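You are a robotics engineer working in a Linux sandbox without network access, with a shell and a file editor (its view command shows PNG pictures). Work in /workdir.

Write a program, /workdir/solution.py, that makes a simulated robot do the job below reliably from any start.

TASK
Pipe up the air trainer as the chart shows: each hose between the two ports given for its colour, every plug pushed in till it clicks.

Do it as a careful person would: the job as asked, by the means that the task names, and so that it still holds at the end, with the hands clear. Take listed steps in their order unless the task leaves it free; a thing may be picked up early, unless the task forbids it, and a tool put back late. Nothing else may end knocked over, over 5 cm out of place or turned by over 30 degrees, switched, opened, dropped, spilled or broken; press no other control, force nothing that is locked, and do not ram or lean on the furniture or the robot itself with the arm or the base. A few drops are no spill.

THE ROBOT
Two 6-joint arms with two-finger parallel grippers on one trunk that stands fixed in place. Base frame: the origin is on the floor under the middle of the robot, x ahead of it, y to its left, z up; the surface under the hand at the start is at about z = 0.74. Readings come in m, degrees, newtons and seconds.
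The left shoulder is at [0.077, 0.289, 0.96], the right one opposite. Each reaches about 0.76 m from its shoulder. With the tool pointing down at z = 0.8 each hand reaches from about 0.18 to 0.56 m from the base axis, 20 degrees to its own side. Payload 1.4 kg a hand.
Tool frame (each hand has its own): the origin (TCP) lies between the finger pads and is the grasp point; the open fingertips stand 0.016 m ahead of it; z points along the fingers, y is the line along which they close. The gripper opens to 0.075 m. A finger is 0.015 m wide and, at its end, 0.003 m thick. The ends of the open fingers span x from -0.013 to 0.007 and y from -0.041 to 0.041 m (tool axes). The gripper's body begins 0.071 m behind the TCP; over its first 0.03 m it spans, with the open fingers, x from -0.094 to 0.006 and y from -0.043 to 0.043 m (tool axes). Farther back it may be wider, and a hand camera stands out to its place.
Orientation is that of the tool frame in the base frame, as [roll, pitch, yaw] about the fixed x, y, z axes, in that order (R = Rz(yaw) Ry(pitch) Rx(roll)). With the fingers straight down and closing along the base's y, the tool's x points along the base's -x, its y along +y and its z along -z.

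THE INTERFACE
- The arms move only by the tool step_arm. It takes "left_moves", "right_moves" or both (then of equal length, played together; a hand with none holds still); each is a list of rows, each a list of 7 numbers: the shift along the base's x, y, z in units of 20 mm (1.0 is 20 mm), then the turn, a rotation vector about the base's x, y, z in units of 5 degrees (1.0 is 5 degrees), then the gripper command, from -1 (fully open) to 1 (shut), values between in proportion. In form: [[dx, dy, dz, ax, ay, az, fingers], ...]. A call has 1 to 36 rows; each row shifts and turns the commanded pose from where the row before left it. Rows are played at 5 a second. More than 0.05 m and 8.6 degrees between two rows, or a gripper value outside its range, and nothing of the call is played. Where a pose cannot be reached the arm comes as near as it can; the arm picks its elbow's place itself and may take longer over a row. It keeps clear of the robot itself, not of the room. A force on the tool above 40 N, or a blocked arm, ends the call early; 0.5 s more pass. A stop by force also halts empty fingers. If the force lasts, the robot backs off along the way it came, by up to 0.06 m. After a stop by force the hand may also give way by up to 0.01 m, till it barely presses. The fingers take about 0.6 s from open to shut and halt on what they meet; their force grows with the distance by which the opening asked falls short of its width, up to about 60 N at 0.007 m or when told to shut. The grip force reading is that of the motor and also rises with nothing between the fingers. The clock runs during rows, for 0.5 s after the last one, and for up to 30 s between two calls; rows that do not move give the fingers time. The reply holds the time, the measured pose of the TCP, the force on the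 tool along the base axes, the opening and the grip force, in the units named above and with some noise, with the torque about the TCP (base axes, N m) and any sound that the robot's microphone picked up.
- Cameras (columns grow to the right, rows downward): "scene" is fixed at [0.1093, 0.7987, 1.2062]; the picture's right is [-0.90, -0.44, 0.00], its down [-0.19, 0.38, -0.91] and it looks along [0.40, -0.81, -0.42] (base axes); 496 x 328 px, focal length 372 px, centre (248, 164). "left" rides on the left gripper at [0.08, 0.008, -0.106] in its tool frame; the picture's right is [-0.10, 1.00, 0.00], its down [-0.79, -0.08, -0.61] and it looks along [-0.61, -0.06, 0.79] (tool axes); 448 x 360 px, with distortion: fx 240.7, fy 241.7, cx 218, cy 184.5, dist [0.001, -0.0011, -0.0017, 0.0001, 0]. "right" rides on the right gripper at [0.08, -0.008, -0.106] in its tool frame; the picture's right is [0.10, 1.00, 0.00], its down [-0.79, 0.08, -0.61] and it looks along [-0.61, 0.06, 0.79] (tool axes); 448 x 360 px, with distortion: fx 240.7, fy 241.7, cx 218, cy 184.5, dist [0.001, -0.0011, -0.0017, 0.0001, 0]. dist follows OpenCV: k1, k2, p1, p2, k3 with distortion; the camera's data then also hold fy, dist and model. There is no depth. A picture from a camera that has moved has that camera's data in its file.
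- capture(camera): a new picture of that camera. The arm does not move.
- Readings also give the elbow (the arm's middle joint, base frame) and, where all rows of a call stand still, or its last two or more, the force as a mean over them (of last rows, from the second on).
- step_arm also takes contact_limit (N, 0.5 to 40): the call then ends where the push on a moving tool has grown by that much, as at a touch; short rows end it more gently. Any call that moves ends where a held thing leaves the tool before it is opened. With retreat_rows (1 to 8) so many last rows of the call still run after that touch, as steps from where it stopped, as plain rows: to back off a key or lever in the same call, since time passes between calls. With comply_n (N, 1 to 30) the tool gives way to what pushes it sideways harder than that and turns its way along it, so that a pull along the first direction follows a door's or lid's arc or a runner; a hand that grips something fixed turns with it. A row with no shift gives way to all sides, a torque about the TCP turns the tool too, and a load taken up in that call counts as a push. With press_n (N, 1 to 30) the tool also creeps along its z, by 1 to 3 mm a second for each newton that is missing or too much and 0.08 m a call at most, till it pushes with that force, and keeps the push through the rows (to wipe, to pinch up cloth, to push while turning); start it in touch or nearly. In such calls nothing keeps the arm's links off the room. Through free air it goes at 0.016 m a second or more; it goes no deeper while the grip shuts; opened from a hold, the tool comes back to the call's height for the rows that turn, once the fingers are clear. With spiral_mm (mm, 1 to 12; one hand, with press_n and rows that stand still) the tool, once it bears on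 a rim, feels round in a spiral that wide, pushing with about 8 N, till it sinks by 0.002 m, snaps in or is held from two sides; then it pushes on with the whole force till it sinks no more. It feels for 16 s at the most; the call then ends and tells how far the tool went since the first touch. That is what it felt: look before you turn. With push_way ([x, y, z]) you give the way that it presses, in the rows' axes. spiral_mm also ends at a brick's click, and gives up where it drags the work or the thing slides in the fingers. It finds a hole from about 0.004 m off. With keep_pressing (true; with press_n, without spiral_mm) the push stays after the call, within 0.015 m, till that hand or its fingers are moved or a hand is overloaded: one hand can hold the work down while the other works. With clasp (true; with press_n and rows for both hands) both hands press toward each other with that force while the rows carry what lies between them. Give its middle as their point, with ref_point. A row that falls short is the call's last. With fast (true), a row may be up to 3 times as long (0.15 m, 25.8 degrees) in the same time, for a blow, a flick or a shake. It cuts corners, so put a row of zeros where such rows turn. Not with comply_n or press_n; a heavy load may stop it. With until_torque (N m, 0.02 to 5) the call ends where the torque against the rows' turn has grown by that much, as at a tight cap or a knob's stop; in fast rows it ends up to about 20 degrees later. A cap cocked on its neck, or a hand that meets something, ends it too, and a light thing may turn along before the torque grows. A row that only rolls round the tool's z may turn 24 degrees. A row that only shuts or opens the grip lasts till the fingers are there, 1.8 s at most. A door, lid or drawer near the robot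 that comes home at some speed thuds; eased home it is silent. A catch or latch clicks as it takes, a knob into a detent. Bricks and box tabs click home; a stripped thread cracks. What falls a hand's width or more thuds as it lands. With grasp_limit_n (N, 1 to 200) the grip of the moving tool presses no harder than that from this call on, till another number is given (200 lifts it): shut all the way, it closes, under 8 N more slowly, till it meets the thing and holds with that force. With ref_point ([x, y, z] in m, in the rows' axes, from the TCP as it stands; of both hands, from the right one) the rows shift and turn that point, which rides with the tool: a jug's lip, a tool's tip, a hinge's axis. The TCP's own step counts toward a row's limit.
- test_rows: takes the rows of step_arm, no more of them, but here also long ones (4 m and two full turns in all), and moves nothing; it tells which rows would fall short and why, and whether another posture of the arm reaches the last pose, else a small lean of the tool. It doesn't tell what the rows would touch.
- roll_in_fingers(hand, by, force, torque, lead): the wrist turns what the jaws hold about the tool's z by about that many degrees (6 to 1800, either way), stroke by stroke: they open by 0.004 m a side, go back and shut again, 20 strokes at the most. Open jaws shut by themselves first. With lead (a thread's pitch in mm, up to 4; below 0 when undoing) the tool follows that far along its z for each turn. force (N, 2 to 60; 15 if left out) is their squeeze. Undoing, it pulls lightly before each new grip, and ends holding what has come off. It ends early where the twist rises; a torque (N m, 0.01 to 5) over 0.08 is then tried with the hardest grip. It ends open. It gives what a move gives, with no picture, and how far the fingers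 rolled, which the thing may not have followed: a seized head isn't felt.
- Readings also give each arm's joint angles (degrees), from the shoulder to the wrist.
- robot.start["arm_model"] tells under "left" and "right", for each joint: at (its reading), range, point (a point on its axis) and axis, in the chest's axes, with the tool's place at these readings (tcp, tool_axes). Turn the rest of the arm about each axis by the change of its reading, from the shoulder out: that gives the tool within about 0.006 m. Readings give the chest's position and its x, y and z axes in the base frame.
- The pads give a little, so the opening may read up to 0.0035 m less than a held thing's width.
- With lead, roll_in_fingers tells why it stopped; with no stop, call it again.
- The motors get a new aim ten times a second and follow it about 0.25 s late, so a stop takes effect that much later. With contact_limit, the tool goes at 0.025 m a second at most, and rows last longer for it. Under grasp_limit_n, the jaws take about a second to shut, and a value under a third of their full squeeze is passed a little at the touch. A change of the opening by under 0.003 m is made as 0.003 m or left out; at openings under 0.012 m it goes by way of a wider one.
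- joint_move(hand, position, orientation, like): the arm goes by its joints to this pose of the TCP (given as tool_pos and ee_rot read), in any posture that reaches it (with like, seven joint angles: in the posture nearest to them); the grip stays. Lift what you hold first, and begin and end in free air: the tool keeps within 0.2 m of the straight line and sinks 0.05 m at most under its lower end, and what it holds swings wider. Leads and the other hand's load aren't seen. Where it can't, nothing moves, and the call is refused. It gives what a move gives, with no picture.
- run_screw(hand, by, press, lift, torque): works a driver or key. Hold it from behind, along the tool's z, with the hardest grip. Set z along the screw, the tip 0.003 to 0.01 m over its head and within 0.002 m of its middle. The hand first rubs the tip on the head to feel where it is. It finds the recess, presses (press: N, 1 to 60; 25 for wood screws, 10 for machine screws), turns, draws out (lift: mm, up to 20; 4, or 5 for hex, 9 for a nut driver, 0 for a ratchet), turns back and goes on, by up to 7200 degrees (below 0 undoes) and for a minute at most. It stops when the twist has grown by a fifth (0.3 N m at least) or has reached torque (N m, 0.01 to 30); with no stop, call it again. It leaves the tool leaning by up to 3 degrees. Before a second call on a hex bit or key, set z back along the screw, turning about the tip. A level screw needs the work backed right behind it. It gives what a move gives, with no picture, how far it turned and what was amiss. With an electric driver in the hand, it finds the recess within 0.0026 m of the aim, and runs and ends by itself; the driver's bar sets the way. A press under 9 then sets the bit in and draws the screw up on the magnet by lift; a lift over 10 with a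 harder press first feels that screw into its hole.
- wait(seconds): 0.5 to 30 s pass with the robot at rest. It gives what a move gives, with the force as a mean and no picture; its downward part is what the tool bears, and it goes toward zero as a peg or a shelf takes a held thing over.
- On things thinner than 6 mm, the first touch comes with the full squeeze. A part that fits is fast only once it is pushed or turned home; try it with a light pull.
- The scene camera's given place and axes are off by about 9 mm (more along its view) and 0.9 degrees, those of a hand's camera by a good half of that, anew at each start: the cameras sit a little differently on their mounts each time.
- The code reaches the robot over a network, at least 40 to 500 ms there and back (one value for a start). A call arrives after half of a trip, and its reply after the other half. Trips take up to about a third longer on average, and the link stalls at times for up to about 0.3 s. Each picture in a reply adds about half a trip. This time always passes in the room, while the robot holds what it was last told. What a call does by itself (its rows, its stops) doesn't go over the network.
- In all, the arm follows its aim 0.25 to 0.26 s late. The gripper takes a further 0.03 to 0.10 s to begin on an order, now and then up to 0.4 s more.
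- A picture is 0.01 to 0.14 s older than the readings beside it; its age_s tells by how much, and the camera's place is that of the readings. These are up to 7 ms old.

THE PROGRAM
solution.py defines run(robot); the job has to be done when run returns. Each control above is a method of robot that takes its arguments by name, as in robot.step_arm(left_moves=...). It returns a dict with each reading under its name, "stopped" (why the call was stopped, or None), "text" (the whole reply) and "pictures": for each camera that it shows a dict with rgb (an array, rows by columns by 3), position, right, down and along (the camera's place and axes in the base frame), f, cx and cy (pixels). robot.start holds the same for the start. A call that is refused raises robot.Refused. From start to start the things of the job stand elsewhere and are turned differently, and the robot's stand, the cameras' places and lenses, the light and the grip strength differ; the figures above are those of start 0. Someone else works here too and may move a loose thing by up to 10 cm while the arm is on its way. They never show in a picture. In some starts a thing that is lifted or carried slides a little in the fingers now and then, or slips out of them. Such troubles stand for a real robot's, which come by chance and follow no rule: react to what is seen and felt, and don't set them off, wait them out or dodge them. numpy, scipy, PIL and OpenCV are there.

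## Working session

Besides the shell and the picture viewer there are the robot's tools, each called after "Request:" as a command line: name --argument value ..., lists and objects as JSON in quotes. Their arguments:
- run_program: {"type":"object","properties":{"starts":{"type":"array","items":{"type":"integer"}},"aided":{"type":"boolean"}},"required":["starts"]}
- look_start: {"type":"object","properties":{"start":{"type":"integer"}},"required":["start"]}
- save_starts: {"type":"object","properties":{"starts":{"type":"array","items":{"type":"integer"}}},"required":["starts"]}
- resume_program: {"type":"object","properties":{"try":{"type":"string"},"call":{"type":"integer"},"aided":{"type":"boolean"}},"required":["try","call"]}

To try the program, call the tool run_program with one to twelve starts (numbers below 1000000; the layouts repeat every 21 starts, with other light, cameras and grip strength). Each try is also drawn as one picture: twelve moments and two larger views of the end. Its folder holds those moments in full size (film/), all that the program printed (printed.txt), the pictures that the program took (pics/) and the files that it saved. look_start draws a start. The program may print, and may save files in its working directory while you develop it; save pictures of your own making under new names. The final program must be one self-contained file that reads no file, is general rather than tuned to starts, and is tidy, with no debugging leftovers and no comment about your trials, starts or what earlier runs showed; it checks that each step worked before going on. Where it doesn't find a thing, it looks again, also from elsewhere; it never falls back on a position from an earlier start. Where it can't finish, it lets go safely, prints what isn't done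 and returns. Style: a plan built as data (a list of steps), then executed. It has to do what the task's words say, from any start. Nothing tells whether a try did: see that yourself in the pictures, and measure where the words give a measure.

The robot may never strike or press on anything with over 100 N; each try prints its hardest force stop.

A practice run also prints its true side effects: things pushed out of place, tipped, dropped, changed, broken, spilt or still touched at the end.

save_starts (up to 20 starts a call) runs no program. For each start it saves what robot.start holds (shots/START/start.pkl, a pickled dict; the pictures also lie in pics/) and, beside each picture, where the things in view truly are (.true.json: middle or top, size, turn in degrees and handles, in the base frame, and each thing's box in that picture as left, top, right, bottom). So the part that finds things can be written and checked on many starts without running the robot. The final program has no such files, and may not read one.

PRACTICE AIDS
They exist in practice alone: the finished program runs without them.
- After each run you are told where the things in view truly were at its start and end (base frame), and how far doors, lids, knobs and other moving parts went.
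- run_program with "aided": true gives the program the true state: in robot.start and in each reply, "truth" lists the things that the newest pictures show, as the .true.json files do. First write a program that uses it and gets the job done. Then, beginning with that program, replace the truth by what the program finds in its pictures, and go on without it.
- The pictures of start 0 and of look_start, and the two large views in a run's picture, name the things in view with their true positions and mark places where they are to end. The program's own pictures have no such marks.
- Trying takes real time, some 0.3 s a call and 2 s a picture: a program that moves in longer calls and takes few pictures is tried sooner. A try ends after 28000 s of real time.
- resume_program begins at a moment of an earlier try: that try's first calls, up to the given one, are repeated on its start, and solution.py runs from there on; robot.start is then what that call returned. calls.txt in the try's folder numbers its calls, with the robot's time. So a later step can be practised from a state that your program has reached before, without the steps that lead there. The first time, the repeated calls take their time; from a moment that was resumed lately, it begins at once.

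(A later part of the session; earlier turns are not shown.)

```bash
cd /workdir && cat src/g_job.py
```

```text
# ---------------------------------------------------------------- the job

# The chart: each hose's two ports in the order of plugging, with the hand that has the easier way to each.
CHART = {"red": {"main valve PILOT": "left", "button OUT": "right"},
         "blue": {"main valve IN": "right", "supply A": "left"},
         "yellow": {"main valve OUT": "right", "cylinder IN": "left"},
         "green": {"button IN": "right", "supply B": "left"}}
GRASP_GAP = 0.030
HOVER = 0.045  # of the fingertips over a lying plug, for a last look
TRAVEL = 0.22  # height over the table for moves across it
INWARD = 65  # how far the hands turn toward each other when they work together

Grasp = namedtuple("Grasp", "merit hand plug lean turn")


def hose_length(colour):
    """Between its plugs: the ports' distance and the two bends."""
    return norm(np.subtract(*(PORTS[port] for port in CHART[colour]))) + 0.17


def ready(hand):
    """Whether the hand holds a plug in a way that lets it plug it in."""
    return hand.held is not None and 20 < angle_of(hand.held) < 68


class Job:
    def __init__(self, robot):
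        self.rig = Rig(robot)
        self.hands = self.rig.hands
        self.seated = {}
        self.loose = {colour: [] for colour in CHART}

    @property
    def table(self):
        return self.rig.estimate[2]

    def port(self, name):
        return self.rig.board()(PORTS[name])

    def other(self, hand):
        return self.hands[hand is self.hands[0]]

    def open_ports(self, colour):
        return [port for port in CHART[colour] if port not in self.seated]

    # ------------------------------------------------------------ room to move

    def clearance(self, pose, gap, apart=None):
        """Least distance from a hand at this pose to the trainer and the plugs, but for the plug apart."""
        points, radii = hand_points(gap)
        points = pose(points)
        boxes = np.array(TRAINER.bounds + [PORTS[port] + [[-0.008, -0.008, 0], [0.008, 0.008, 0.07]]
                                           for port in self.seated])
        local = self.rig.board().inv()(points)[:, None]
        distance = norm(np.maximum(np.maximum(boxes[:, 0] - local, local - boxes[:, 1]), 0)).min(1)
        for plug in sum(self.loose.values(), []):
            if plug is not apart:
                beads = plug(np.outer(np.linspace(0.005, 0.04, 6), UP))
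                distance = np.minimum(distance, norm(points[:, None] - beads).min(1) - PLUG_RADIUS)
        return (distance - radii).min()

    def travel(self, hand, pose, gap):
        """Takes an empty hand to a true pose; the other hand makes way first."""
        other = self.other(hand)
        if other.held is None and norm(other.read.p - pose.p) < 0.6:
            self.park(other)
        self.cross(hand, pose, gap)

    def cross(self, hand, pose, gap):
        """Up, across and down; the fingers move only once they are clear."""
        rig, now = self.rig, self.rig.true(hand)
        way = [rig.raised(hand, end, self.table + TRAVEL) for end in (now, pose)] + [pose]
        if now.p[2] < self.table + 0.15:
            lift = now + UP * 0.03
            rig.go({hand: [lift] * bool(rig.joints(hand, lift)[1] > 0) + [way.pop(0)]})
        hand.asked = gap
        rig.go({hand: way})

    def park(self, hand):
        spot = np.r_[hand.arm.base[:2] + [0.24, 0.06 * hand.outward], self.table + 0.26]
        if norm(self.rig.true(hand).p - spot) > 0.04:
            self.cross(hand, Pose(spot, tool(hand.radial(spot), 20)), 0.02)

    # ------------------------------------------------------------ looking

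    def look(self, hand):
        """A picture, which also renews what is known of the loose plugs in it."""
        view = self.rig.look(hand)
        for colour, known in self.loose.items():
            found = [plug for plug in lying_plugs(view, colour, self.table + PLUG_RADIUS) if self.on_table(view, plug)]
            self.loose[colour] = found + [
                plug for plug in known if all(norm(plug.p - new.p) > 0.02 for new in found)
                and not view.shows(view.pixels(view.camera.inv()(plug([[0, 0, 0], [0, 0, 0.06]]))), 15).all()]
        return view

    def on_table(self, view, plug):
        """Tells a plug on the table from the trainer's coloured parts, the plugs in it and the chart."""
        board = self.rig.board().inv()
        eye, middle = board(view.camera.p), board(plug(MIDDLE))
        way = unit(middle - eye)
        sleeves = np.array([PORTS[port] + UP * z - eye for port in self.seated for z in (0.01, 0.025, 0.04)] + [UP])
        return (middle[0] < 0.11 and TRAINER.first_hit(eye, way[None])[0] < 0
                and norm(np.cross(sleeves, way)).min() > 0.012)

    def viewpoint(self, hand, spot):
        """A pose from which the hand's camera has this spot of the table in the clear part of its picture."""
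        az = hand.radial(spot)
        poses = [Pose(np.r_[spot[:2], self.table + 0.2] - heading(az) * back, tool(az, lean))
                 for back, lean in ((0, 0), (0.02, 5), (0.04, 12), (0.07, 20), (0.11, 28), (0.15, 35))]
        return next((pose for pose in poses if self.rig.joints(hand, pose)[1] > 4), None)

    def search(self, colour):
        """Looks over the table till a plug of that colour is found that a hand can take."""
        board = self.rig.board()
        spots = [board([x, y * side, 0]) for x, y in ((-0.12, 0.36), (0.02, 0.33), (-0.06, 0.5), (-0.2, 0.15))
                 for side in (1, -1)]
        for spot in spots:
            if self.grasps(colour):
                return
            hand = min(self.hands, key=lambda hand: norm(spot - hand.arm.base))
            pose = self.viewpoint(hand, spot)
            if pose:
                self.travel(hand, pose, 0.004)
                self.look(hand)
        if not self.grasps(colour):
            raise Trouble(f"no {colour} plug is to be seen that a hand can take")

    def find_trainer(self):
        rig = self.rig
        for shift in (0.05, -0.05, 0.15, -0.15):
            hand = self.hands[shift < 0]
            spot = np.array([0.46, shift, self.table + 0.22])
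            self.travel(hand, Pose(spot, tool(hand.radial(spot) / 2, 22)), 0.004)
            view = rig.capture(hand)
            blobs, _, stats, centres = cv2.connectedComponentsWithStats(np.uint8(tint(view.rgb, "teal") > 0.45))
            guesses = []
            for index in np.argsort(-stats[1:, 4])[:3] + 1:
                ray = view.camera.R @ view.rays(centres[index])
                button = view.camera.p + ray * (self.table + BUTTON[2] - view.camera.p[2]) / ray[2]
                turns = rotv(np.outer(np.radians([0, -12, 12, -24, 24]), UP))
                guesses += [view.camera.inv() * Pose(button - R @ BUTTON, R) for R in turns if 0.25 < button[0] < 0.7]
            fit = fit_trainer(view, guesses, 12)
            if fit and fit.share > 0.75 and fit.count > 400:
                seen = view.camera * fit.pose
                rig.estimate[[0, 1, 3]] = *seen.p[:2], np.radians(azimuth(seen.R[:, 0]))
                rig.sight(hand, view, fit)
                if view.trainer:
                    return
        raise Trouble("the trainer is not to be seen")

    def calibrate(self, side):
        """Finds the open fingertips in the hand's own picture, over the bare table before the trainer."""
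        rig, hand = self.rig, self.hands[side == "right"]
        for y in (0.16, 0.1, 0.22, 0.28):
            spot = np.array([0.3, y * hand.outward, self.table + 0.12])
            self.travel(hand, Pose(spot, tool(hand.radial(spot), -15)), WIDE)
            view = self.look(hand)
            tips = TIP + np.outer([-1, 1], [0, hand.gap / 2 + 0.0015, 0])
            seen = [fingertip(view, near) for near in view.pixels(rig.mount(hand).inv()(tips))]
            if all(tip is not None for tip in seen) and rig.learn(
                    lambda x: (view.pixels(rig.mount(hand, x).inv()(tips)) - seen).ravel(), np.eye(4) * 0.4 ** 2):
                break
        else:
            raise Trouble(f"the {side} fingertips are not to be seen")
        for x, y, lean in ((-0.06, 0.13, 15), (-0.06, 0.33, 12)):
            spot = rig.board()([x, y * hand.outward, 0.2])
            self.travel(hand, Pose(spot, tool(hand.radial(spot), lean)), 0.004)
            self.look(hand)

    # ------------------------------------------------------------ taking a hose from the table

    def grasp_pose(self, plug, lean, turn):
        """The fingertips on the table astride the sleeve; turn is 0 or 180, for a hand turned end for end."""
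        az = azimuth(plug.R[:, 2])
        R = tool(az + turn, lean)
        tcp = plug(MIDDLE) - R @ FINGER_END.mean(0)
        return Pose(np.r_[tcp[:2], self.table - (FINGER_END @ R[2]).min()], R)

    def rate(self, hand, plug, lean, turn):
        """A grasp with its merit, which is above zero where the hand reaches it and has room."""
        pose = self.grasp_pose(plug, lean, turn)
        room = min(self.rig.joints(hand, pose + UP * z)[1] for z in (0, HOVER))
        merit = min(room - 2, 12) / 12
        if merit > 0:
            merit = min(merit, (self.clearance(pose, GRASP_GAP, plug) - 0.001) / 0.012)
        return Grasp(merit, hand, plug, lean, turn)

    def grasps(self, colour):
        """The ways to take a lying plug of that colour, best first."""
        grasps = [self.rate(hand, plug, lean, turn) for plug in self.loose[colour] for hand in self.hands
                  for lean in (-20, -10, 0, 10, 20, 30) for turn in (0, 180)]
        return sorted((g for g in grasps if g.merit > 0), key=lambda g: g.lean / 100 + g.turn / 200 - g.merit)

    def pick_up(self, colour):
        if not self.open_ports(colour) or any(hand.held for hand in self.hands):
            return
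        self.search(colour)
        rig, (_, hand, known, lean, turn) = self.rig, self.grasps(colour)[0]
        self.travel(hand, self.grasp_pose(known, lean, turn) + UP * HOVER, GRASP_GAP)
        self.look(hand)
        plug = min(self.loose[colour], key=lambda new: norm(new.p - known.p), default=None)
        if plug is None or norm(plug.p - known.p) > 0.025 or self.rate(hand, plug, lean, turn).merit < -0.15:
            raise Trouble(f"the {colour} plug does not lie as expected")
        pose = self.grasp_pose(plug, lean, turn)
        rig.adjust(hand, pose + UP * 0.018, 0.0015)
        self.touch_down(hand, pose)
        self.loose[colour] = []
        self.close_on(hand, plug, colour)
        now = rig.true(hand)
        high = self.holding_pose(hand, colour)
        spot = np.r_[now.p[:2], high.p[2]]
        spot += (hand.arm.base - spot) * [1, 1, 0] * max(0, 1 - 0.4 / norm((spot - hand.arm.base)[:2]))
        rig.go({hand: [rig.raised(hand, now, now.p[2] + 0.04), Pose(spot, tool(hand.radial(spot), 70))]}, 0.4)

    def touch_down(self, hand, pose):
        """Lowers the hand till the fingertips meet the table, which they should at this pose."""
        for _ in range(3):
            drop = self.rig.true(hand).p[2] - pose.p[2] + 0.006
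            count = int(drop / 0.004) + 1
            self.rig.play({hand: [hand.aim + UP * -drop * (k + 1) / count for k in range(count)]}, contact_limit=7)
            if self.rig.true(hand).p[2] < pose.p[2] + 0.004:
                return
        raise Trouble("the fingers met something above the table")

    def close_on(self, hand, plug, colour):
        held, opening = squeezed(self.rig.true(hand).inv() * plug), hand.asked
        self.rig.grip(hand, 0)
        if not 0.011 < hand.gap < 0.017:
            self.rig.grip(hand, opening)
            raise Trouble(f"the fingers missed the {colour} plug")
        hand.held = held

    def check_hold(self, hand, view, colour):
        """Puts the held plug's pose right along its axis by the picture."""
        shift = hand.held and sleeve_start(view, self.rig.mount(hand).inv() * hand.held, colour)
        if shift is None:
            raise Trouble(f"the {colour} plug is not in the fingers")
        hand.held += hand.held.R[:, 2] * shift

    # ------------------------------------------------------------ taking a hanging plug

    def hang_spot(self):
        """Where a plug is made to hang: before the trainer, between the hands."""
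        return np.array([self.rig.estimate[0] - 0.16, 0, self.table + 0.145])

    def holding_pose(self, hand, colour):
        """The pose from which the hose's other plug hangs at the spot."""
        az = -INWARD * hand.outward
        R = tool(az, 70)
        drop = hose_length(colour) - 0.01 - 0.05 * (R @ hand.held.R)[2, 2]
        return Pose(self.hang_spot() + UP * drop - heading(az) * 0.04, R)

    def abreast(self):
        """Both hands side by side, each with its plug."""
        spots = [self.hang_spot() + [0, 0.07 * hand.outward, 0.12] for hand in self.hands]
        return {hand: [Pose(spot, tool(-52 * hand.outward, 60))] for hand, spot in zip(self.hands, spots)}

    def hand_over(self, colour):
        """Gives each hand a plug, held ready for plugging in: each in turn takes the one that hangs from the other."""
        for _ in range(3):
            if len(self.open_ports(colour)) < 2 or all(map(ready, self.hands)):
                return
            holder = max(self.hands, key=lambda hand: (ready(hand), hand.held is not None))
            taker = self.other(holder)
            if holder.held is None:
                raise Trouble(f"the {colour} hose was dropped")
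            if taker.held:
                self.let_hang(holder, taker, colour)
            elif norm(self.rig.true(holder).p - self.holding_pose(holder, colour).p) > 0.02:
                self.park(taker)
                self.rig.go({holder: [self.holding_pose(holder, colour)]}, 0.35)
            self.take_hanging(taker, colour)
        raise Trouble(f"the {colour} plugs cannot be taken the right way")

    def let_hang(self, holder, hand, colour):
        """The holder rises while the hand lowers its plug to where it will hang, and lets go of it there."""
        rig, ways, az = self.rig, self.abreast(), -72 * hand.outward
        R = tool(az, np.clip(angle_of(hand.held), 60, 80))
        ways[holder].append(self.holding_pose(holder, colour))
        ways[hand].append(Pose(self.hang_spot() + UP * 0.005 - R @ hand.held(MIDDLE), R))
        rig.go(ways, 0.6)
        rig.grip(hand, WIDE)
        rig.go({hand: [rig.true(hand) + heading(az) * -0.05]}, 0.6)

    def circle(self, hand, az):
        """Takes the open hand round the hanging hose, at a distance, till it points toward az."""
        start = azimuth(self.hang_spot() - self.rig.true(hand).p)
        if norm(self.hang_spot() - self.rig.true(hand).p) < 0.06:
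            start = azimuth(hand.read.R[:, 2])
        turns = [tool(a, 57) for a in np.linspace(start, az, int(abs(az - start) / 16) + 2)]
        hand.asked = WIDE
        self.rig.go({hand: [Pose(self.hang_spot() - R @ [0.018, 0, 0.1], R) for R in turns]})

    def at_rest(self, hand, view, colour):
        """A picture like this one, taken once nothing of that colour swings in it any more."""
        for _ in range(12):
            self.rig.wait(0.5)
            before, view = view, self.rig.capture(hand)
            change = cv2.GaussianBlur(tint(view.rgb, colour) - tint(before.rgb, colour), (0, 0), 2.5)
            if np.abs(change).max() < 0.2:
                break
            self.rig.wait(1.5)
        return view

    def side_grasp(self, hand, plug, hose):
        """The plug's frame turned with x along the best way to it, and the tool pose for taking it that way.

        The pose is within reach, and the palm stays clear of the hose, which passes through the given point.
        """
        rig, options = self.rig, []
        for az in np.arange(10.0, 101, 5):
            frame = plug_at(plug(MIDDLE), plug.R[:, 2], heading(-az * hand.outward))
            for angle in (54, 58, 62, 66):
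                pose = frame * in_fingers(angle, 0.008, 0.036).inv()
                room = min(rig.joints(hand, pose + frame.R[:, 0] * back)[1] for back in (0, -0.05))
                if room > 4 and hands_apart(pose, rig.true(self.other(hand))) > 0.025:
                    palm = dot(hose - pose([-0.094, 0, -0.071]), frame.R[:, 0])
                    aside = abs(dot(hose - pose.p, pose.R[:, 1]))
                    options.append((max(0, 0.018 - palm) / 0.003 + max(0, aside - 0.015) / 0.02 + (angle - 54) / 8
                                    + abs(az - 55) / 50 + max(0, 12 - room) / 6, frame, pose))
        if not options:
            raise Trouble("the hanging plug cannot be reached")
        return min(options, key=lambda option: option[0])[1:]

    def take_hanging(self, hand, colour):
        rig, views = self.rig, []
        for az in (80, 20):
            self.circle(hand, -az * hand.outward)
            views.append(self.at_rest(hand, rig.look(hand), colour))
        plug = next(iter(plugs_near(views, colour, self.hang_spot(), (0.07, 0.07, 0.06))), None)
        if plug is None or plug.R[2, 2] < 0.6:
            raise Trouble(f"the hanging {colour} plug is not to be seen")
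        plug, pose = self.side_grasp(hand, plug, hose_at(views, colour, plug([0, 0, 0.07]) + UP * 0.075))
        self.circle(hand, azimuth(plug.R[:, 0]))
        rig.go({hand: [pose + plug.R[:, 0] * -0.045]}, 0.7)
        seen = plug_again(self.at_rest(hand, rig.look(hand), colour), colour, plug)
        if seen is None:
            raise Trouble(f"the hanging {colour} plug has moved")
        rig.adjust(hand, pose + (seen(MIDDLE) - plug(MIDDLE)), 0.002)
        self.close_on(hand, seen, colour)
        self.check_hold(hand, rig.capture(hand), colour)

    # ------------------------------------------------------------ plugging in

    def approach(self, hand, port):
        """The azimuth from which the hand has most room at this port."""
        options = []
        for az in np.arange(-80.0, 81, 4):
            pose = upright(hand.held, self.port(port) - UP * 0.01, az)
            room = min(self.rig.joints(hand, pose + UP * z)[1] for z in (0, 0.1))
            free = min(self.clearance(pose + UP * z, GRASP_GAP) for z in (0.012, 0.03)) if room > 8 else 0
            if free > 0.003:
                options.append((min(free, 0.022) / 0.022 - abs(az + 40 * hand.outward) / 150, az))
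        if not options:
            raise Trouble(f"the {hand.side} hand has no room at {port}")
        return max(options)[1]

    def standby(self, hand, busy, colour):
        """Where a hand waits with its plug while the other one works at this pose."""
        options = []
        for way in range(100, 181, 10):
            for az in (25, 40, 55):
                tip = busy.p + heading(way * hand.outward) * min(0.2, hose_length(colour) - 0.13) + UP * 0.03
                pose = upright(hand.held, tip, -az * hand.outward)
                if self.rig.joints(hand, pose)[1] > 6:
                    options.append((min(self.clearance(pose + UP * -0.03, 0.02), 0.05)
                                    + min(hands_apart(pose, busy), 0.07), pose))
        if not options:
            raise Trouble(f"the {hand.side} hand cannot follow")
        return max(options, key=lambda option: option[0])[1]

    def plug_in(self, colour, port):
        if port in self.seated:
            return
        rig, hand = self.rig, self.hands[CHART[colour][port] == "right"]
        other = self.other(hand)
        if not ready(hand):
            raise Trouble(f"the {colour} plug is not held ready")
        az = self.approach(hand, port)
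        hover = upright(hand.held, self.port(port) + UP * 0.028 - heading(az) * 0.0035, az)
        if other.held:
            ways = self.abreast()
            standby = self.standby(other, hover + UP * -0.02, colour)
            ways[hand] += [hover + UP * 0.11, hover]
            ways[other] += [standby + UP * 0.08, standby]
        else:
            self.park(other)
            ways = {hand: [hover + UP * 0.05, hover]}
        rig.go(ways, 0.6)
        self.insert(hand, colour, port, az)
        self.seated[port] = colour
        rig.grip(hand, GRASP_GAP)
        now = rig.true(hand)
        rig.go({hand: [now + UP * 0.02, rig.raised(hand, now + heading(az) * -0.04, now.p[2] + 0.11)]}, 0.7)

    def line_up(self, hand, colour, tip, az):
        """Brings the held plug upright, with its tip to this point."""
        self.check_hold(hand, self.rig.look(hand), colour)
        self.rig.adjust(hand, upright(hand.held, tip, az))

    def tip_offset(self, hand, port):
        """From the port to the held plug's tip, by a new picture."""
        rig, view = self.rig, self.rig.look(hand)
        if view.trainer is None:
            return rig.true(hand)(hand.held.p) - self.port(port)
        return rig.board().R @ (view.trainer.inv()(rig.mount(hand).inv()(hand.held.p)) - PORTS[port])

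    def feel_in(self, hand, port, az):
        """Rests the tip on the collar and weaves it forward till it drops; tells whether it dropped into the port."""
        rig, forward, sideways = self.rig, tool(az, 70)[:, 2], heading(az + 90)
        tip = self.tip_offset(hand, port)
        aim = hand.aim + UP * -(tip[2] + 0.001)
        for _ in range(7):
            aim += sideways * -0.8 * dot(tip, sideways)
            weave = [aim + sideways * w + forward * 0.0002 * k
                     for k, w in enumerate(np.array([0, 2.5, 5, 0, -5, 0, 4, 0, -3, 0]) / 1000)]
            aim += forward * 0.002
            rig.play({hand: [rig.loaded(hand, each, 1) for each in weave]
                     + [rig.loaded(hand, aim, force) for force in (2.5, 4, 4, 2.5, 1)]})
            tip = self.tip_offset(hand, port)
            if tip[2] < -0.0028:
                return norm(tip[:2]) < 0.0065
        return False

    def push(self, hand, R, forces):
        """Pushes down with each force in turn till the plug clicks, the tool turned to R; tells whether it did."""
        rig = self.rig
        for force in forces:
            if "snap" in rig.sounds:
                break
            aim = rig.loaded(hand, Pose(hand.read(hand.held.p) - R @ hand.held.p - UP * 0.002, R), force)
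            aims = rig.rows({hand: [hand.arm.inverse(aim)[0]]}, 0.3)[hand]
            if not rig.play({hand: aims + [aim + R[:, 1] * w for w in (0.004, -0.004, 0)]}) or hand.held is None:
                break
        rig.play(rig.rows({hand: [hand.arm.inverse(Pose(hand.read.p, R))[0]]}, 0.6))
        return "snap" in rig.sounds

    def sink(self, hand, port):
        """Pushes the plug, tilted this way and that, till the port holds it upright; gives the depth reached."""
        level = hand.aim.R
        for tilt, force in ((0, 10), (4, 10), (-4, 10), (8, 12), (-8, 12), (0, 16)):
            clicked = self.push(hand, level @ rotv([0, np.radians(tilt), 0]), [force])
            depth = STEM if clicked else -self.tip_offset(hand, port)[2]
            if depth > 0.008:
                break
        return depth

    def steepen(self, hand, colour, port, az):
        """Takes the plug, which stands in its port, again with steeper fingers: they can push harder."""
        rig = self.rig
        plug = Pose(self.port(port) - UP * 0.009, np.eye(3))
        poses = [upright(in_fingers(angle, 0.004, 0.04), plug.p, az) for angle in (22, 26, 30, 35, 40)]
        pose = next((pose for pose in poses if rig.joints(hand, pose)[1] > 8), poses[-1])
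        rig.grip(hand, 0.026)
        rig.adjust(hand, pose, 0.0015)
        self.close_on(hand, plug, colour)

    def insert(self, hand, colour, port, az):
        rig = self.rig
        for short in (0.004, 0.007, 0.001):
            for height in (0.008, 0.003):
                self.line_up(hand, colour, self.port(port) + UP * height - heading(az) * short, az)
            rig.sounds = ""
            if self.feel_in(hand, port, az) and self.sink(hand, port) > 0.005:
                break
            tip = rig.true(hand)(hand.held.p)
            rig.go({hand: [upright(hand.held, np.r_[tip[:2], self.port(port)[2] + 0.02], az)]}, 0.4)
        else:
            raise Trouble(f"the {colour} plug did not go into {port}")
        for _ in range(3):
            if "snap" not in rig.sounds:
                self.steepen(hand, colour, port, az)
                self.push(hand, hand.aim.R, (14, 20, 26, 33))
        if "snap" not in rig.sounds:
            raise Trouble(f"the {colour} plug did not click in {port}")

    def finish(self):
        for hand in self.hands:
            self.park(hand)


# Stages of steps. A step that is done already passes at once, so a stage that meets trouble is begun again.
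PLAN = [[("find_trainer",)], [("calibrate", "left")], [("calibrate", "right")],
        *([("pick_up", colour), ("hand_over", colour), *(("plug_in", colour, port) for port in ports)]
          for colour, ports in CHART.items()),
        [("finish",)]]


def run(robot):
    job = Job(robot)
    for stage in PLAN:
        for attempt in range(6):
            try:
                for name, *arguments in stage:
                    getattr(job, name)(*arguments)
                break
            except (Trouble, robot.Refused) as trouble:
                print(trouble)
```

```bash
cd /workdir && cat src/f_rig.py
```

```text
# ---------------------------------------------------------------- the robot

TIP = np.array([0.005, 0, 0.016])  # the fingertips' corner that the hand's camera sees, in the tool frame
FINGER_END = np.array([[-0.013, 0, 0.016], [0.007, 0, 0.016]])
JOINT_STIFFNESS = np.array([300, 300, 300, 10, 10, 10])
WIDE = 0.075


class Trouble(Exception):
    """A step did not work out."""


class Hand:
    """One arm with its gripper and camera."""

    def __init__(self, start, side, slot):
        self.side, self.arm, self.slot = side, Arm(start, side), slot
        self.outward = 1 if side == "left" else -1
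        self.held = None  # the pose, in the tool frame, of the plug between the fingers
        self.note(start)
        self.aim, self.asked = self.read, self.gap
        self.posture = self.arm.inverse(self.read)[0]  # at the last sight of the trainer
        self.mount = self.read.inv() * View(start["pictures"][side], self.gap).stated
        self.anchor = self.arm.jacobian(self.arm.inverse(Pose(self.arm.base + [0.3, 0, -0.1], tool(0, 0)))[0])[:3]

    def note(self, reply):
        turn = Rotation.from_euler("xyz", reply[self.side + "_ee_rot"], degrees=True)
        self.read = Pose(reply[self.side + "_tool_pos"], turn.as_matrix())
        self.gap = reply[self.side + "_opening"]
        if self.gap < 0.009:
            self.held = None

    def radial(self, point):
        return azimuth(point - self.arm.base)


class Rig:
    """Moves the hands to true poses, learning from its pictures how far the readings are off.

    The estimate holds the trainer's place and turn, then for each hand its joints' offsets, a shift of
    the whole arm and the error of the camera's mount.
    """

    def __init__(self, robot):
        self.robot, self.sounds = robot, ""
        self.hands = [Hand(robot.start, side, 4 + 15 * i) for i, side in enumerate(("left", "right"))]
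        per_hand = np.r_[np.radians([0.4] * 3 + [3] * 3), [0.004] * 6, np.radians([0.4] * 3)]
        self.estimate = np.r_[0.53, 0, 0.74, 0, np.zeros(30)]
        self.covariance = np.diag(np.r_[0.1, 0.1, 0.01, 0.3, per_hand, per_hand] ** 2)

    def board(self, estimate=None):
        x = self.estimate if estimate is None else estimate
        return Pose(x[:3], rotv(UP * x[3]))

    def true(self, hand, read=None, estimate=None):
        """Where the tool truly is at this reading."""
        x = (self.estimate if estimate is None else estimate)[hand.slot:]
        return hand.arm.forward(hand.arm.inverse(read or hand.read)[0] + x[:6]) + (x[6:9] - hand.anchor @ x[:6])

    def mount(self, hand, estimate=None):
        return hand.mount.nudged((self.estimate if estimate is None else estimate)[hand.slot + 9:hand.slot + 15])

    def joints(self, hand, pose):
        """The joint readings at which the tool truly has this pose, and the room left there."""
        x = self.estimate[hand.slot:]
        q, room = hand.arm.inverse(pose + (hand.anchor @ x[:6] - x[6:9]))
        q = q - x[:6]
        return q, min(room, np.degrees(min((q - hand.arm.limits[:, 0]).min(), (hand.arm.limits[:, 1] - q).min())))

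    def learn(self, misfit, noise):
        """Kalman update that drives misfit(estimate) toward zero; a misfit far beyond belief is left out."""
        now = misfit(self.estimate)
        H = np.array([(misfit(self.estimate + 1e-5 * e) - now) / 1e-5 for e in np.eye(len(self.estimate))]).T
        weight = np.linalg.inv(H @ self.covariance @ H.T + noise)
        if now @ weight @ now > 60:
            return False
        gain = self.covariance @ H.T @ weight
        self.estimate = self.estimate - gain @ now
        self.covariance = self.covariance - gain @ H @ self.covariance
        return True

    def capture(self, hand):
        view = View(self.listen(self.robot.capture(camera=hand.side))["pictures"][hand.side], hand.gap)
        view.read = view.stated * hand.mount.inv()
        view.camera = self.true(hand, view.read) * self.mount(hand)
        view.trainer = None
        return view

    def sight(self, hand, view, fit):
        """Learns from the trainer's pose in a picture."""
        def misfit(x):
            return fit.pose.offset_to((self.true(hand, view.read, x) * self.mount(hand, x)).inv() * self.board(x))
        posture, drift = hand.arm.inverse(view.read)[0], np.zeros(len(self.estimate))
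        drift[hand.slot + 3:hand.slot + 9] = np.repeat([0.01, 0.002], 3) ** 2 * (0.08 + norm(posture - hand.posture))
        self.covariance += np.diag(drift)
        hand.posture = posture
        if self.learn(misfit, 3 * fit.covariance + np.diag(np.r_[[0.0003] * 3, [0.002] * 3] ** 2)):
            view.camera, view.trainer = self.true(hand, view.read) * self.mount(hand), fit.pose

    def look(self, hand):
        view = self.capture(hand)
        fit = fit_trainer(view, [view.camera.inv() * self.board()], 36)
        if fit:
            self.sight(hand, view, fit)
        return view

    def play(self, aims, **options):
        """Commands the hands to their lists of poses, one a row; tells whether all rows were played."""
        for first in range(0, max(map(len, aims.values())), 36):
            ways = {hand: [hand.aim] + poses[first:first + 36] for hand, poses in aims.items()}
            rows = {hand.side + "_moves": [
                np.r_[(b.p - a.p) / 0.02, np.degrees(logr(b.R @ a.R.T)) / 5, 1 - 2 * hand.asked / WIDE].tolist()
                for a, b in zip(way, way[1:])] for hand, way in ways.items()}
            reply = self.note(self.robot.step_arm(**rows, **options))
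            short = reply["stopped"] or "out of reach" in reply["text"]
            for hand, way in ways.items():
                hand.aim = hand.read if short else way[-1]
                if "row's line" in reply["text"]:
                    line = unit(way[-1].p - way[0].p)
                    hand.aim = way[-1] + line * dot(hand.read.p - way[-1].p, line)
            if short:
                return False
        return True

    def note(self, reply):
        for hand in self.hands:
            hand.note(reply)
        return self.listen(reply)

    def listen(self, reply):
        self.sounds += " ".join(line for line in reply["text"].splitlines() if line.startswith("heard"))
        return reply

    def wait(self, seconds):
        self.note(self.robot.wait(seconds=seconds))

    def rows(self, ways, pace):
        """Commanded poses on the joints' straight ways through these joint readings; eased when the pace is slow."""
        ways = {hand: np.array([hand.arm.inverse(hand.aim)[0], *way]) for hand, way in ways.items()}
        legs = len(next(iter(ways.values()))) - 1

        def poses(hand, times):
            return [hand.arm.forward(q) for q in
                    np.array([np.interp(times, range(legs + 1), joint) for joint in ways[hand].T]).T]

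        fine, cost = np.linspace(0, legs, 12 * legs + 1), 1e-6
        for hand in ways:
            way = poses(hand, fine)
            steps = np.array([a.offset_to(b) for a, b in zip(way, way[1:])])
            cost = np.maximum(cost, np.maximum(norm(steps[:, :3]) / 0.045, norm(steps[:, 3:]) / np.radians(7.7)))
        done = np.linspace(0, 1, int(cost.sum() / pace) + 2)[1:]
        if pace < 0.65:
            done = done * done * (3 - 2 * done)
        times = np.interp(done * cost.sum(), np.r_[0, cost.cumsum()], fine)
        return {hand: poses(hand, times) for hand in ways}

    def go(self, ways, pace=1.0):
        """Moves the hands together through their lists of true poses."""
        solved = {hand: [self.joints(hand, pose) for pose in poses] for hand, poses in ways.items()}
        if min(room for way in solved.values() for _, room in way) < 0:
            raise Trouble("a pose is out of reach")
        aims = self.rows({hand: [q for q, _ in way] for hand, way in solved.items()}, pace)
        if not self.play({hand: way + way[-1:] for hand, way in aims.items()}):
            raise Trouble("an arm was stopped on its way")

    def adjust(self, hand, pose, tolerance=0.001):
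        """Moves straight to a true pose close by, taking up what the soft joints leave."""
        for _ in range(3):
            now = self.true(hand)
            shift, turn = pose.p - now.p, logr(pose.R @ now.R.T)
            if norm(shift) < tolerance and norm(turn) < 0.015:
                return
            count = int(max(norm(shift) / 0.012, norm(turn) / 0.07)) + 1
            aims = [Pose(hand.aim.p + shift * t, rotv(turn * t) @ hand.aim.R) for t in np.arange(1, count + 1) / count]
            if not self.play({hand: aims + aims[-1:]}):
                raise Trouble("an arm was stopped while it was lining up")

    def grip(self, hand, gap):
        hand.asked, hand.held = gap, None
        self.play({hand: [hand.aim] * 3})

    def loaded(self, hand, aim, force):
        """The command under which the soft joints, held at the aim, press straight down with this force."""
        q = hand.arm.inverse(aim)[0]
        return hand.arm.forward(q - force * hand.arm.jacobian(q)[2] / JOINT_STIFFNESS)

    def raised(self, hand, pose, height):
        """A pose above this one, leaning no more differently than the arm needs."""
        for turn in (0, 6, -6, 12, -12, 20, -20, 30, -30, 45):
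            high = Pose(np.r_[pose.p[:2], max(pose.p[2], height)], pose.R @ rotv([0, -np.radians(turn), 0]))
            if self.joints(hand, high)[1] > 4:
                return high
        return Pose(np.r_[pose.p[:2], max(pose.p[2], height)], tool(hand.radial(pose.p), 30))


def hand_points(gap):
    """Spheres (centre in the tool frame, radius) that outline the fingers, the palm and the camera."""
    spheres = [(0.08, 0, -0.106, 0.018)] + [(0.08 - 0.07 * t, 0, -0.106 - 0.02 * t, 0.005) for t in (0.3, 0.5, 0.7)]
    for t in np.linspace(0, 1, 11):
        for x, z in ((0.004, 0.016 - 0.087 * t), (-0.093 * t - 0.001, 0.016 - 0.071 * t)):
            spheres += [(x, s * (gap / 2 + w), z, 0) for s in (-1, 1) for w in (0, 0.003 + 0.028 * t ** 1.3)]
    spheres += [(x, y, z, 0) for x in (0.006, -0.094) for y in np.linspace(-0.05, 0.05, 9) for z in (-0.075, -0.1)]
    spheres += [(-0.044, 0, z, 0.045) for z in (-0.125, -0.166)]
    return np.array(spheres)[:, :3], np.array(spheres)[:, 3]


def hands_apart(one, other):
    """Least distance between two hands at these poses."""
    points, radii = hand_points(0.03)
    return (norm(one(points)[:, None] - other(points)) - radii - radii[:, None]).min()
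```

Request:
run_program --starts '[0,1,2,3]' --aided true

```text
start 0: the program ran to its end; ended at 758 s after 475 calls; force stops 0; side effects: none; picture: runs/019_start0/film.png
truly, at the start (base frame, m): blue hose middle [0.475, 0.349, 0.743]; blue hose plug middle [0.367, 0.392, 0.747], turned -98.0 degrees; blue hose plug middle [0.359, 0.337, 0.747], turned -98.0 degrees; green hose middle [0.51, 0.26, 0.743]; green hose plug middle [0.429, 0.292, 0.747], turned -97.0 degrees; green hose plug middle [0.422, 0.237, 0.747], turned -97.0 degrees; red hose middle [0.536, -0.309, 0.743]; red hose plug middle [0.447, -0.287, 0.747], turned -86.0 degrees; red hose plug middle [0.45, -0.342, 0.747], turned -86.0 degrees; yellow hose middle [0.502, -0.436, 0.743]; yellow hose plug middle [0.411, -0.42, 0.747], turned -82.0 degrees; yellow hose plug middle [0.418, -0.475, 0.747], turned -83.0 degrees; trainer push button middle [0.475, 0.04, 0.799], slid to -0.0 (shut 0.0, open 0.004)
truly, at the end (base frame, m): blue hose middle [0.532, 0.062, 0.854]; blue hose plug middle [0.58, -0.035, 0.812], turned 33.0 degrees; blue hose plug middle [0.575, 0.17, 0.812], turned -156.0 degrees; green hose middle [0.519, 0.128, 0.838]; green hose plug middle [0.485, 0.17, 0.812], turned -172.0 degrees; green hose plug middle [0.475, 0.085, 0.812], turned -16.0 degrees; red hose middle [0.519, 0.046, 0.864]; red hose plug middle [0.475, -0.005, 0.812], turned -6.0 degrees; red hose plug middle [0.58, 0.02, 0.812], turned 131.0 degrees; yellow hose middle [0.531, -0.113, 0.845]; yellow hose plug middle [0.58, -0.09, 0.812], turned -5.0 degrees; yellow hose plug middle [0.475, -0.085, 0.812], turned 170.0 degrees; trainer push button middle [0.475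, 0.04, 0.799], slid to -0.0 (shut 0.0, open 0.004)
truly, parts that move: trainer push button slides from 0 (shut) to 4 (open) mm: -0 at the start, -0 to -0 on the way, -0 at the end
475 758s real 2418

start 1: the program ran to its end; ended at 777 s after 550 calls; force stops 1, the hardest at 43 N; side effects: none; picture: runs/019_start1/film.png
truly, at the start (base frame, m): blue hose middle [0.575, 0.553, 0.743]; blue hose plug middle [0.46, 0.574, 0.747], turned -87.0 degrees; blue hose plug middle [0.463, 0.519, 0.747], turned -87.0 degrees; green hose middle [0.461, 0.38, 0.743]; green hose plug middle [0.374, 0.36, 0.747], turned -58.0 degrees; green hose plug middle [0.403, 0.312, 0.747], turned -58.0 degrees; red hose middle [0.496, -0.159, 0.743]; red hose plug middle [0.403, -0.171, 0.747], turned -60.0 degrees; red hose plug middle [0.431, -0.219, 0.747], turned -60.0 degrees; yellow hose middle [0.612, -0.301, 0.743]; yellow hose plug middle [0.52, -0.307, 0.747], turned -69.0 degrees; yellow hose plug middle [0.54, -0.359, 0.747], turned -69.0 degrees; trainer push button middle [0.475, 0.14, 0.799], slid to -0.0 (shut 0.0, open 0.004)
truly, at the end (base frame, m): blue hose middle [0.55, 0.169, 0.812]; blue hose plug middle [0.58, 0.065, 0.812], turned 15.0 degrees; blue hose plug middle [0.575, 0.27, 0.812], turned -128.0 degrees; green hose middle [0.513, 0.229, 0.832]; green hose plug middle [0.485, 0.27, 0.812], turned -174.0 degrees; green hose plug middle [0.475, 0.185, 0.812], turned 33.0 degrees; red hose middle [0.541, 0.083, 0.827]; red hose plug middle [0.58, 0.12, 0.812], turned 140.0 degrees; red hose plug middle [0.475, 0.095, 0.812], turned -7.0 degrees; yellow hose middle [0.528, -0.017, 0.853]; yellow hose plug middle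 [0.58, 0.01, 0.812], turned -9.0 degrees; yellow hose plug middle [0.475, 0.015, 0.813], turned 149.0 degrees; trainer push button middle [0.475, 0.14, 0.799], slid to -0.0 (shut 0.0, open 0.004)
truly, parts that move: trainer push button slides from 0 (shut) to 4 (open) mm: -0 at the start, -0 to -0 on the way, -0 at the end
the green plug does not lie as expected
550 777s real 2314

start 2: the program ran to its end; ended at 1382 s after 730 calls; force stops 5, the hardest at 51 N; side effects: air green hose a is still touched; picture: runs/019_start2/film.png
truly, at the start (base frame, m): blue hose middle [0.551, 0.393, 0.743]; blue hose plug middle [0.439, 0.425, 0.747], turned -92.0 degrees; blue hose plug middle [0.437, 0.369, 0.747], turned -92.0 degrees; green hose middle [0.413, 0.279, 0.743]; green hose plug middle [0.33, 0.313, 0.747], turned -94.0 degrees; green hose plug middle [0.326, 0.257, 0.747], turned -94.0 degrees; red hose middle [0.577, -0.249, 0.743]; red hose plug middle [0.481, -0.24, 0.747], turned -65.0 degrees; red hose plug middle [0.505, -0.291, 0.747], turned -65.0 degrees; yellow hose middle [0.405, -0.375, 0.743]; yellow hose plug middle [0.315, -0.394, 0.747], turned -61.0 degrees; yellow hose plug middle [0.342, -0.443, 0.747], turned -61.0 degrees; trainer push button middle [0.475, 0.04, 0.799], slid to -0.0 (shut 0.0, open 0.004)
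truly, at the end (base frame, m): blue hose middle [0.538, 0.066, 0.829]; blue hose plug middle [0.58, -0.035, 0.812], turned 40.0 degrees; blue hose plug middle [0.575, 0.17, 0.812], turned -131.0 degrees; green hose middle [0.517, 0.128, 0.84]; green hose plug middle [0.485, 0.171, 0.827], turned -174.0 degrees; green hose plug middle [0.475, 0.085, 0.812], turned -16.0 degrees; red hose middle [0.535, -0.012, 0.821]; red hose plug middle [0.475, -0.005, 0.812], turned -5.0 degrees; yellow hose middle [0.548, -0.057, 0.866]; yellow hose plug middle [0.475, -0.085, 0.812], turned -117.0 degrees; yellow hose plug middle [0.58, -0.09, 0.812], turned -93.0 degrees; trainer push button middle [0.475, 0.04, 0.799], slid to -0.0 (shut 0.0, open 0.004); piping chart middle [0.832, -0.067, 0.873], turned -81.0 degrees
truly, parts that move: trainer push button slides from 0 (shut) to 4 (open) mm: -0 at the start, -0 to -0 on the way, -0 at the end
the green plug did not click in supply B
the green plug did not go into supply B
the green plug did not go into supply B
730 1382s real 4043

start 3: the program ran to its end; ended at 511 s after 314 calls; force stops 0; side effects: none; picture: runs/019_start3/film.png
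truly, at the start (base frame, m): blue hose middle [0.587, 0.305, 0.743]; blue hose plug middle [0.491, 0.371, 0.747], turned -111.0 degrees; green hose middle [0.596, 0.206, 0.743]; green hose plug middle [0.539, 0.264, 0.747], turned -128.0 degrees; green hose plug middle [0.504, 0.22, 0.747], turned -128.0 degrees; red hose middle [0.505, -0.313, 0.743]; red hose plug middle [0.417, -0.287, 0.747], turned -89.0 degrees; red hose plug middle [0.418, -0.343, 0.747], turned -89.0 degrees; yellow hose middle [0.606, -0.412, 0.743]; yellow hose plug middle [0.517, -0.435, 0.747], turned -58.0 degrees; yellow hose plug middle [0.547, -0.483, 0.747], turned -58.0 degrees; trainer push button middle [0.475, -0.01, 0.799], slid to -0.0 (shut 0.0, open 0.004)
truly, at the end (base frame, m): blue hose middle [0.646, -0.02, 0.784]; blue hose plug middle [0.59, 0.081, 0.766], turned 120.0 degrees; blue hose plug middle [0.58, -0.085, 0.812], turned -13.0 degrees; green hose middle [0.596, 0.206, 0.743]; green hose plug middle [0.539, 0.264, 0.747], turned -128.0 degrees; green hose plug middle [0.504, 0.22, 0.747], turned -128.0 degrees; red hose middle [0.548, -0.07, 0.83]; red hose plug middle [0.58, -0.03, 0.812], turned -174.0 degrees; red hose plug middle [0.475, -0.055, 0.812], turned -11.0 degrees; yellow hose middle [0.603, -0.409, 0.743]; yellow hose plug middle [0.515, -0.437, 0.747], turned -56.0 degrees; yellow hose plug middle [0.547, -0.482, 0.747], turned -56.0 degrees; trainer push button middle [0.475, -0.01, 0.799], slid to -0.0 (shut 0.0, open 0.004)
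truly, parts that move: trainer push button slides from 0 (shut) to 4 (open) mm: -0 at the start, -0 to -0 on the way, -0 at the end
the fingers missed the blue plug
no blue plug is to be seen that a hand can take
no blue plug is to be seen that a hand can take
314 511s real 1199
```

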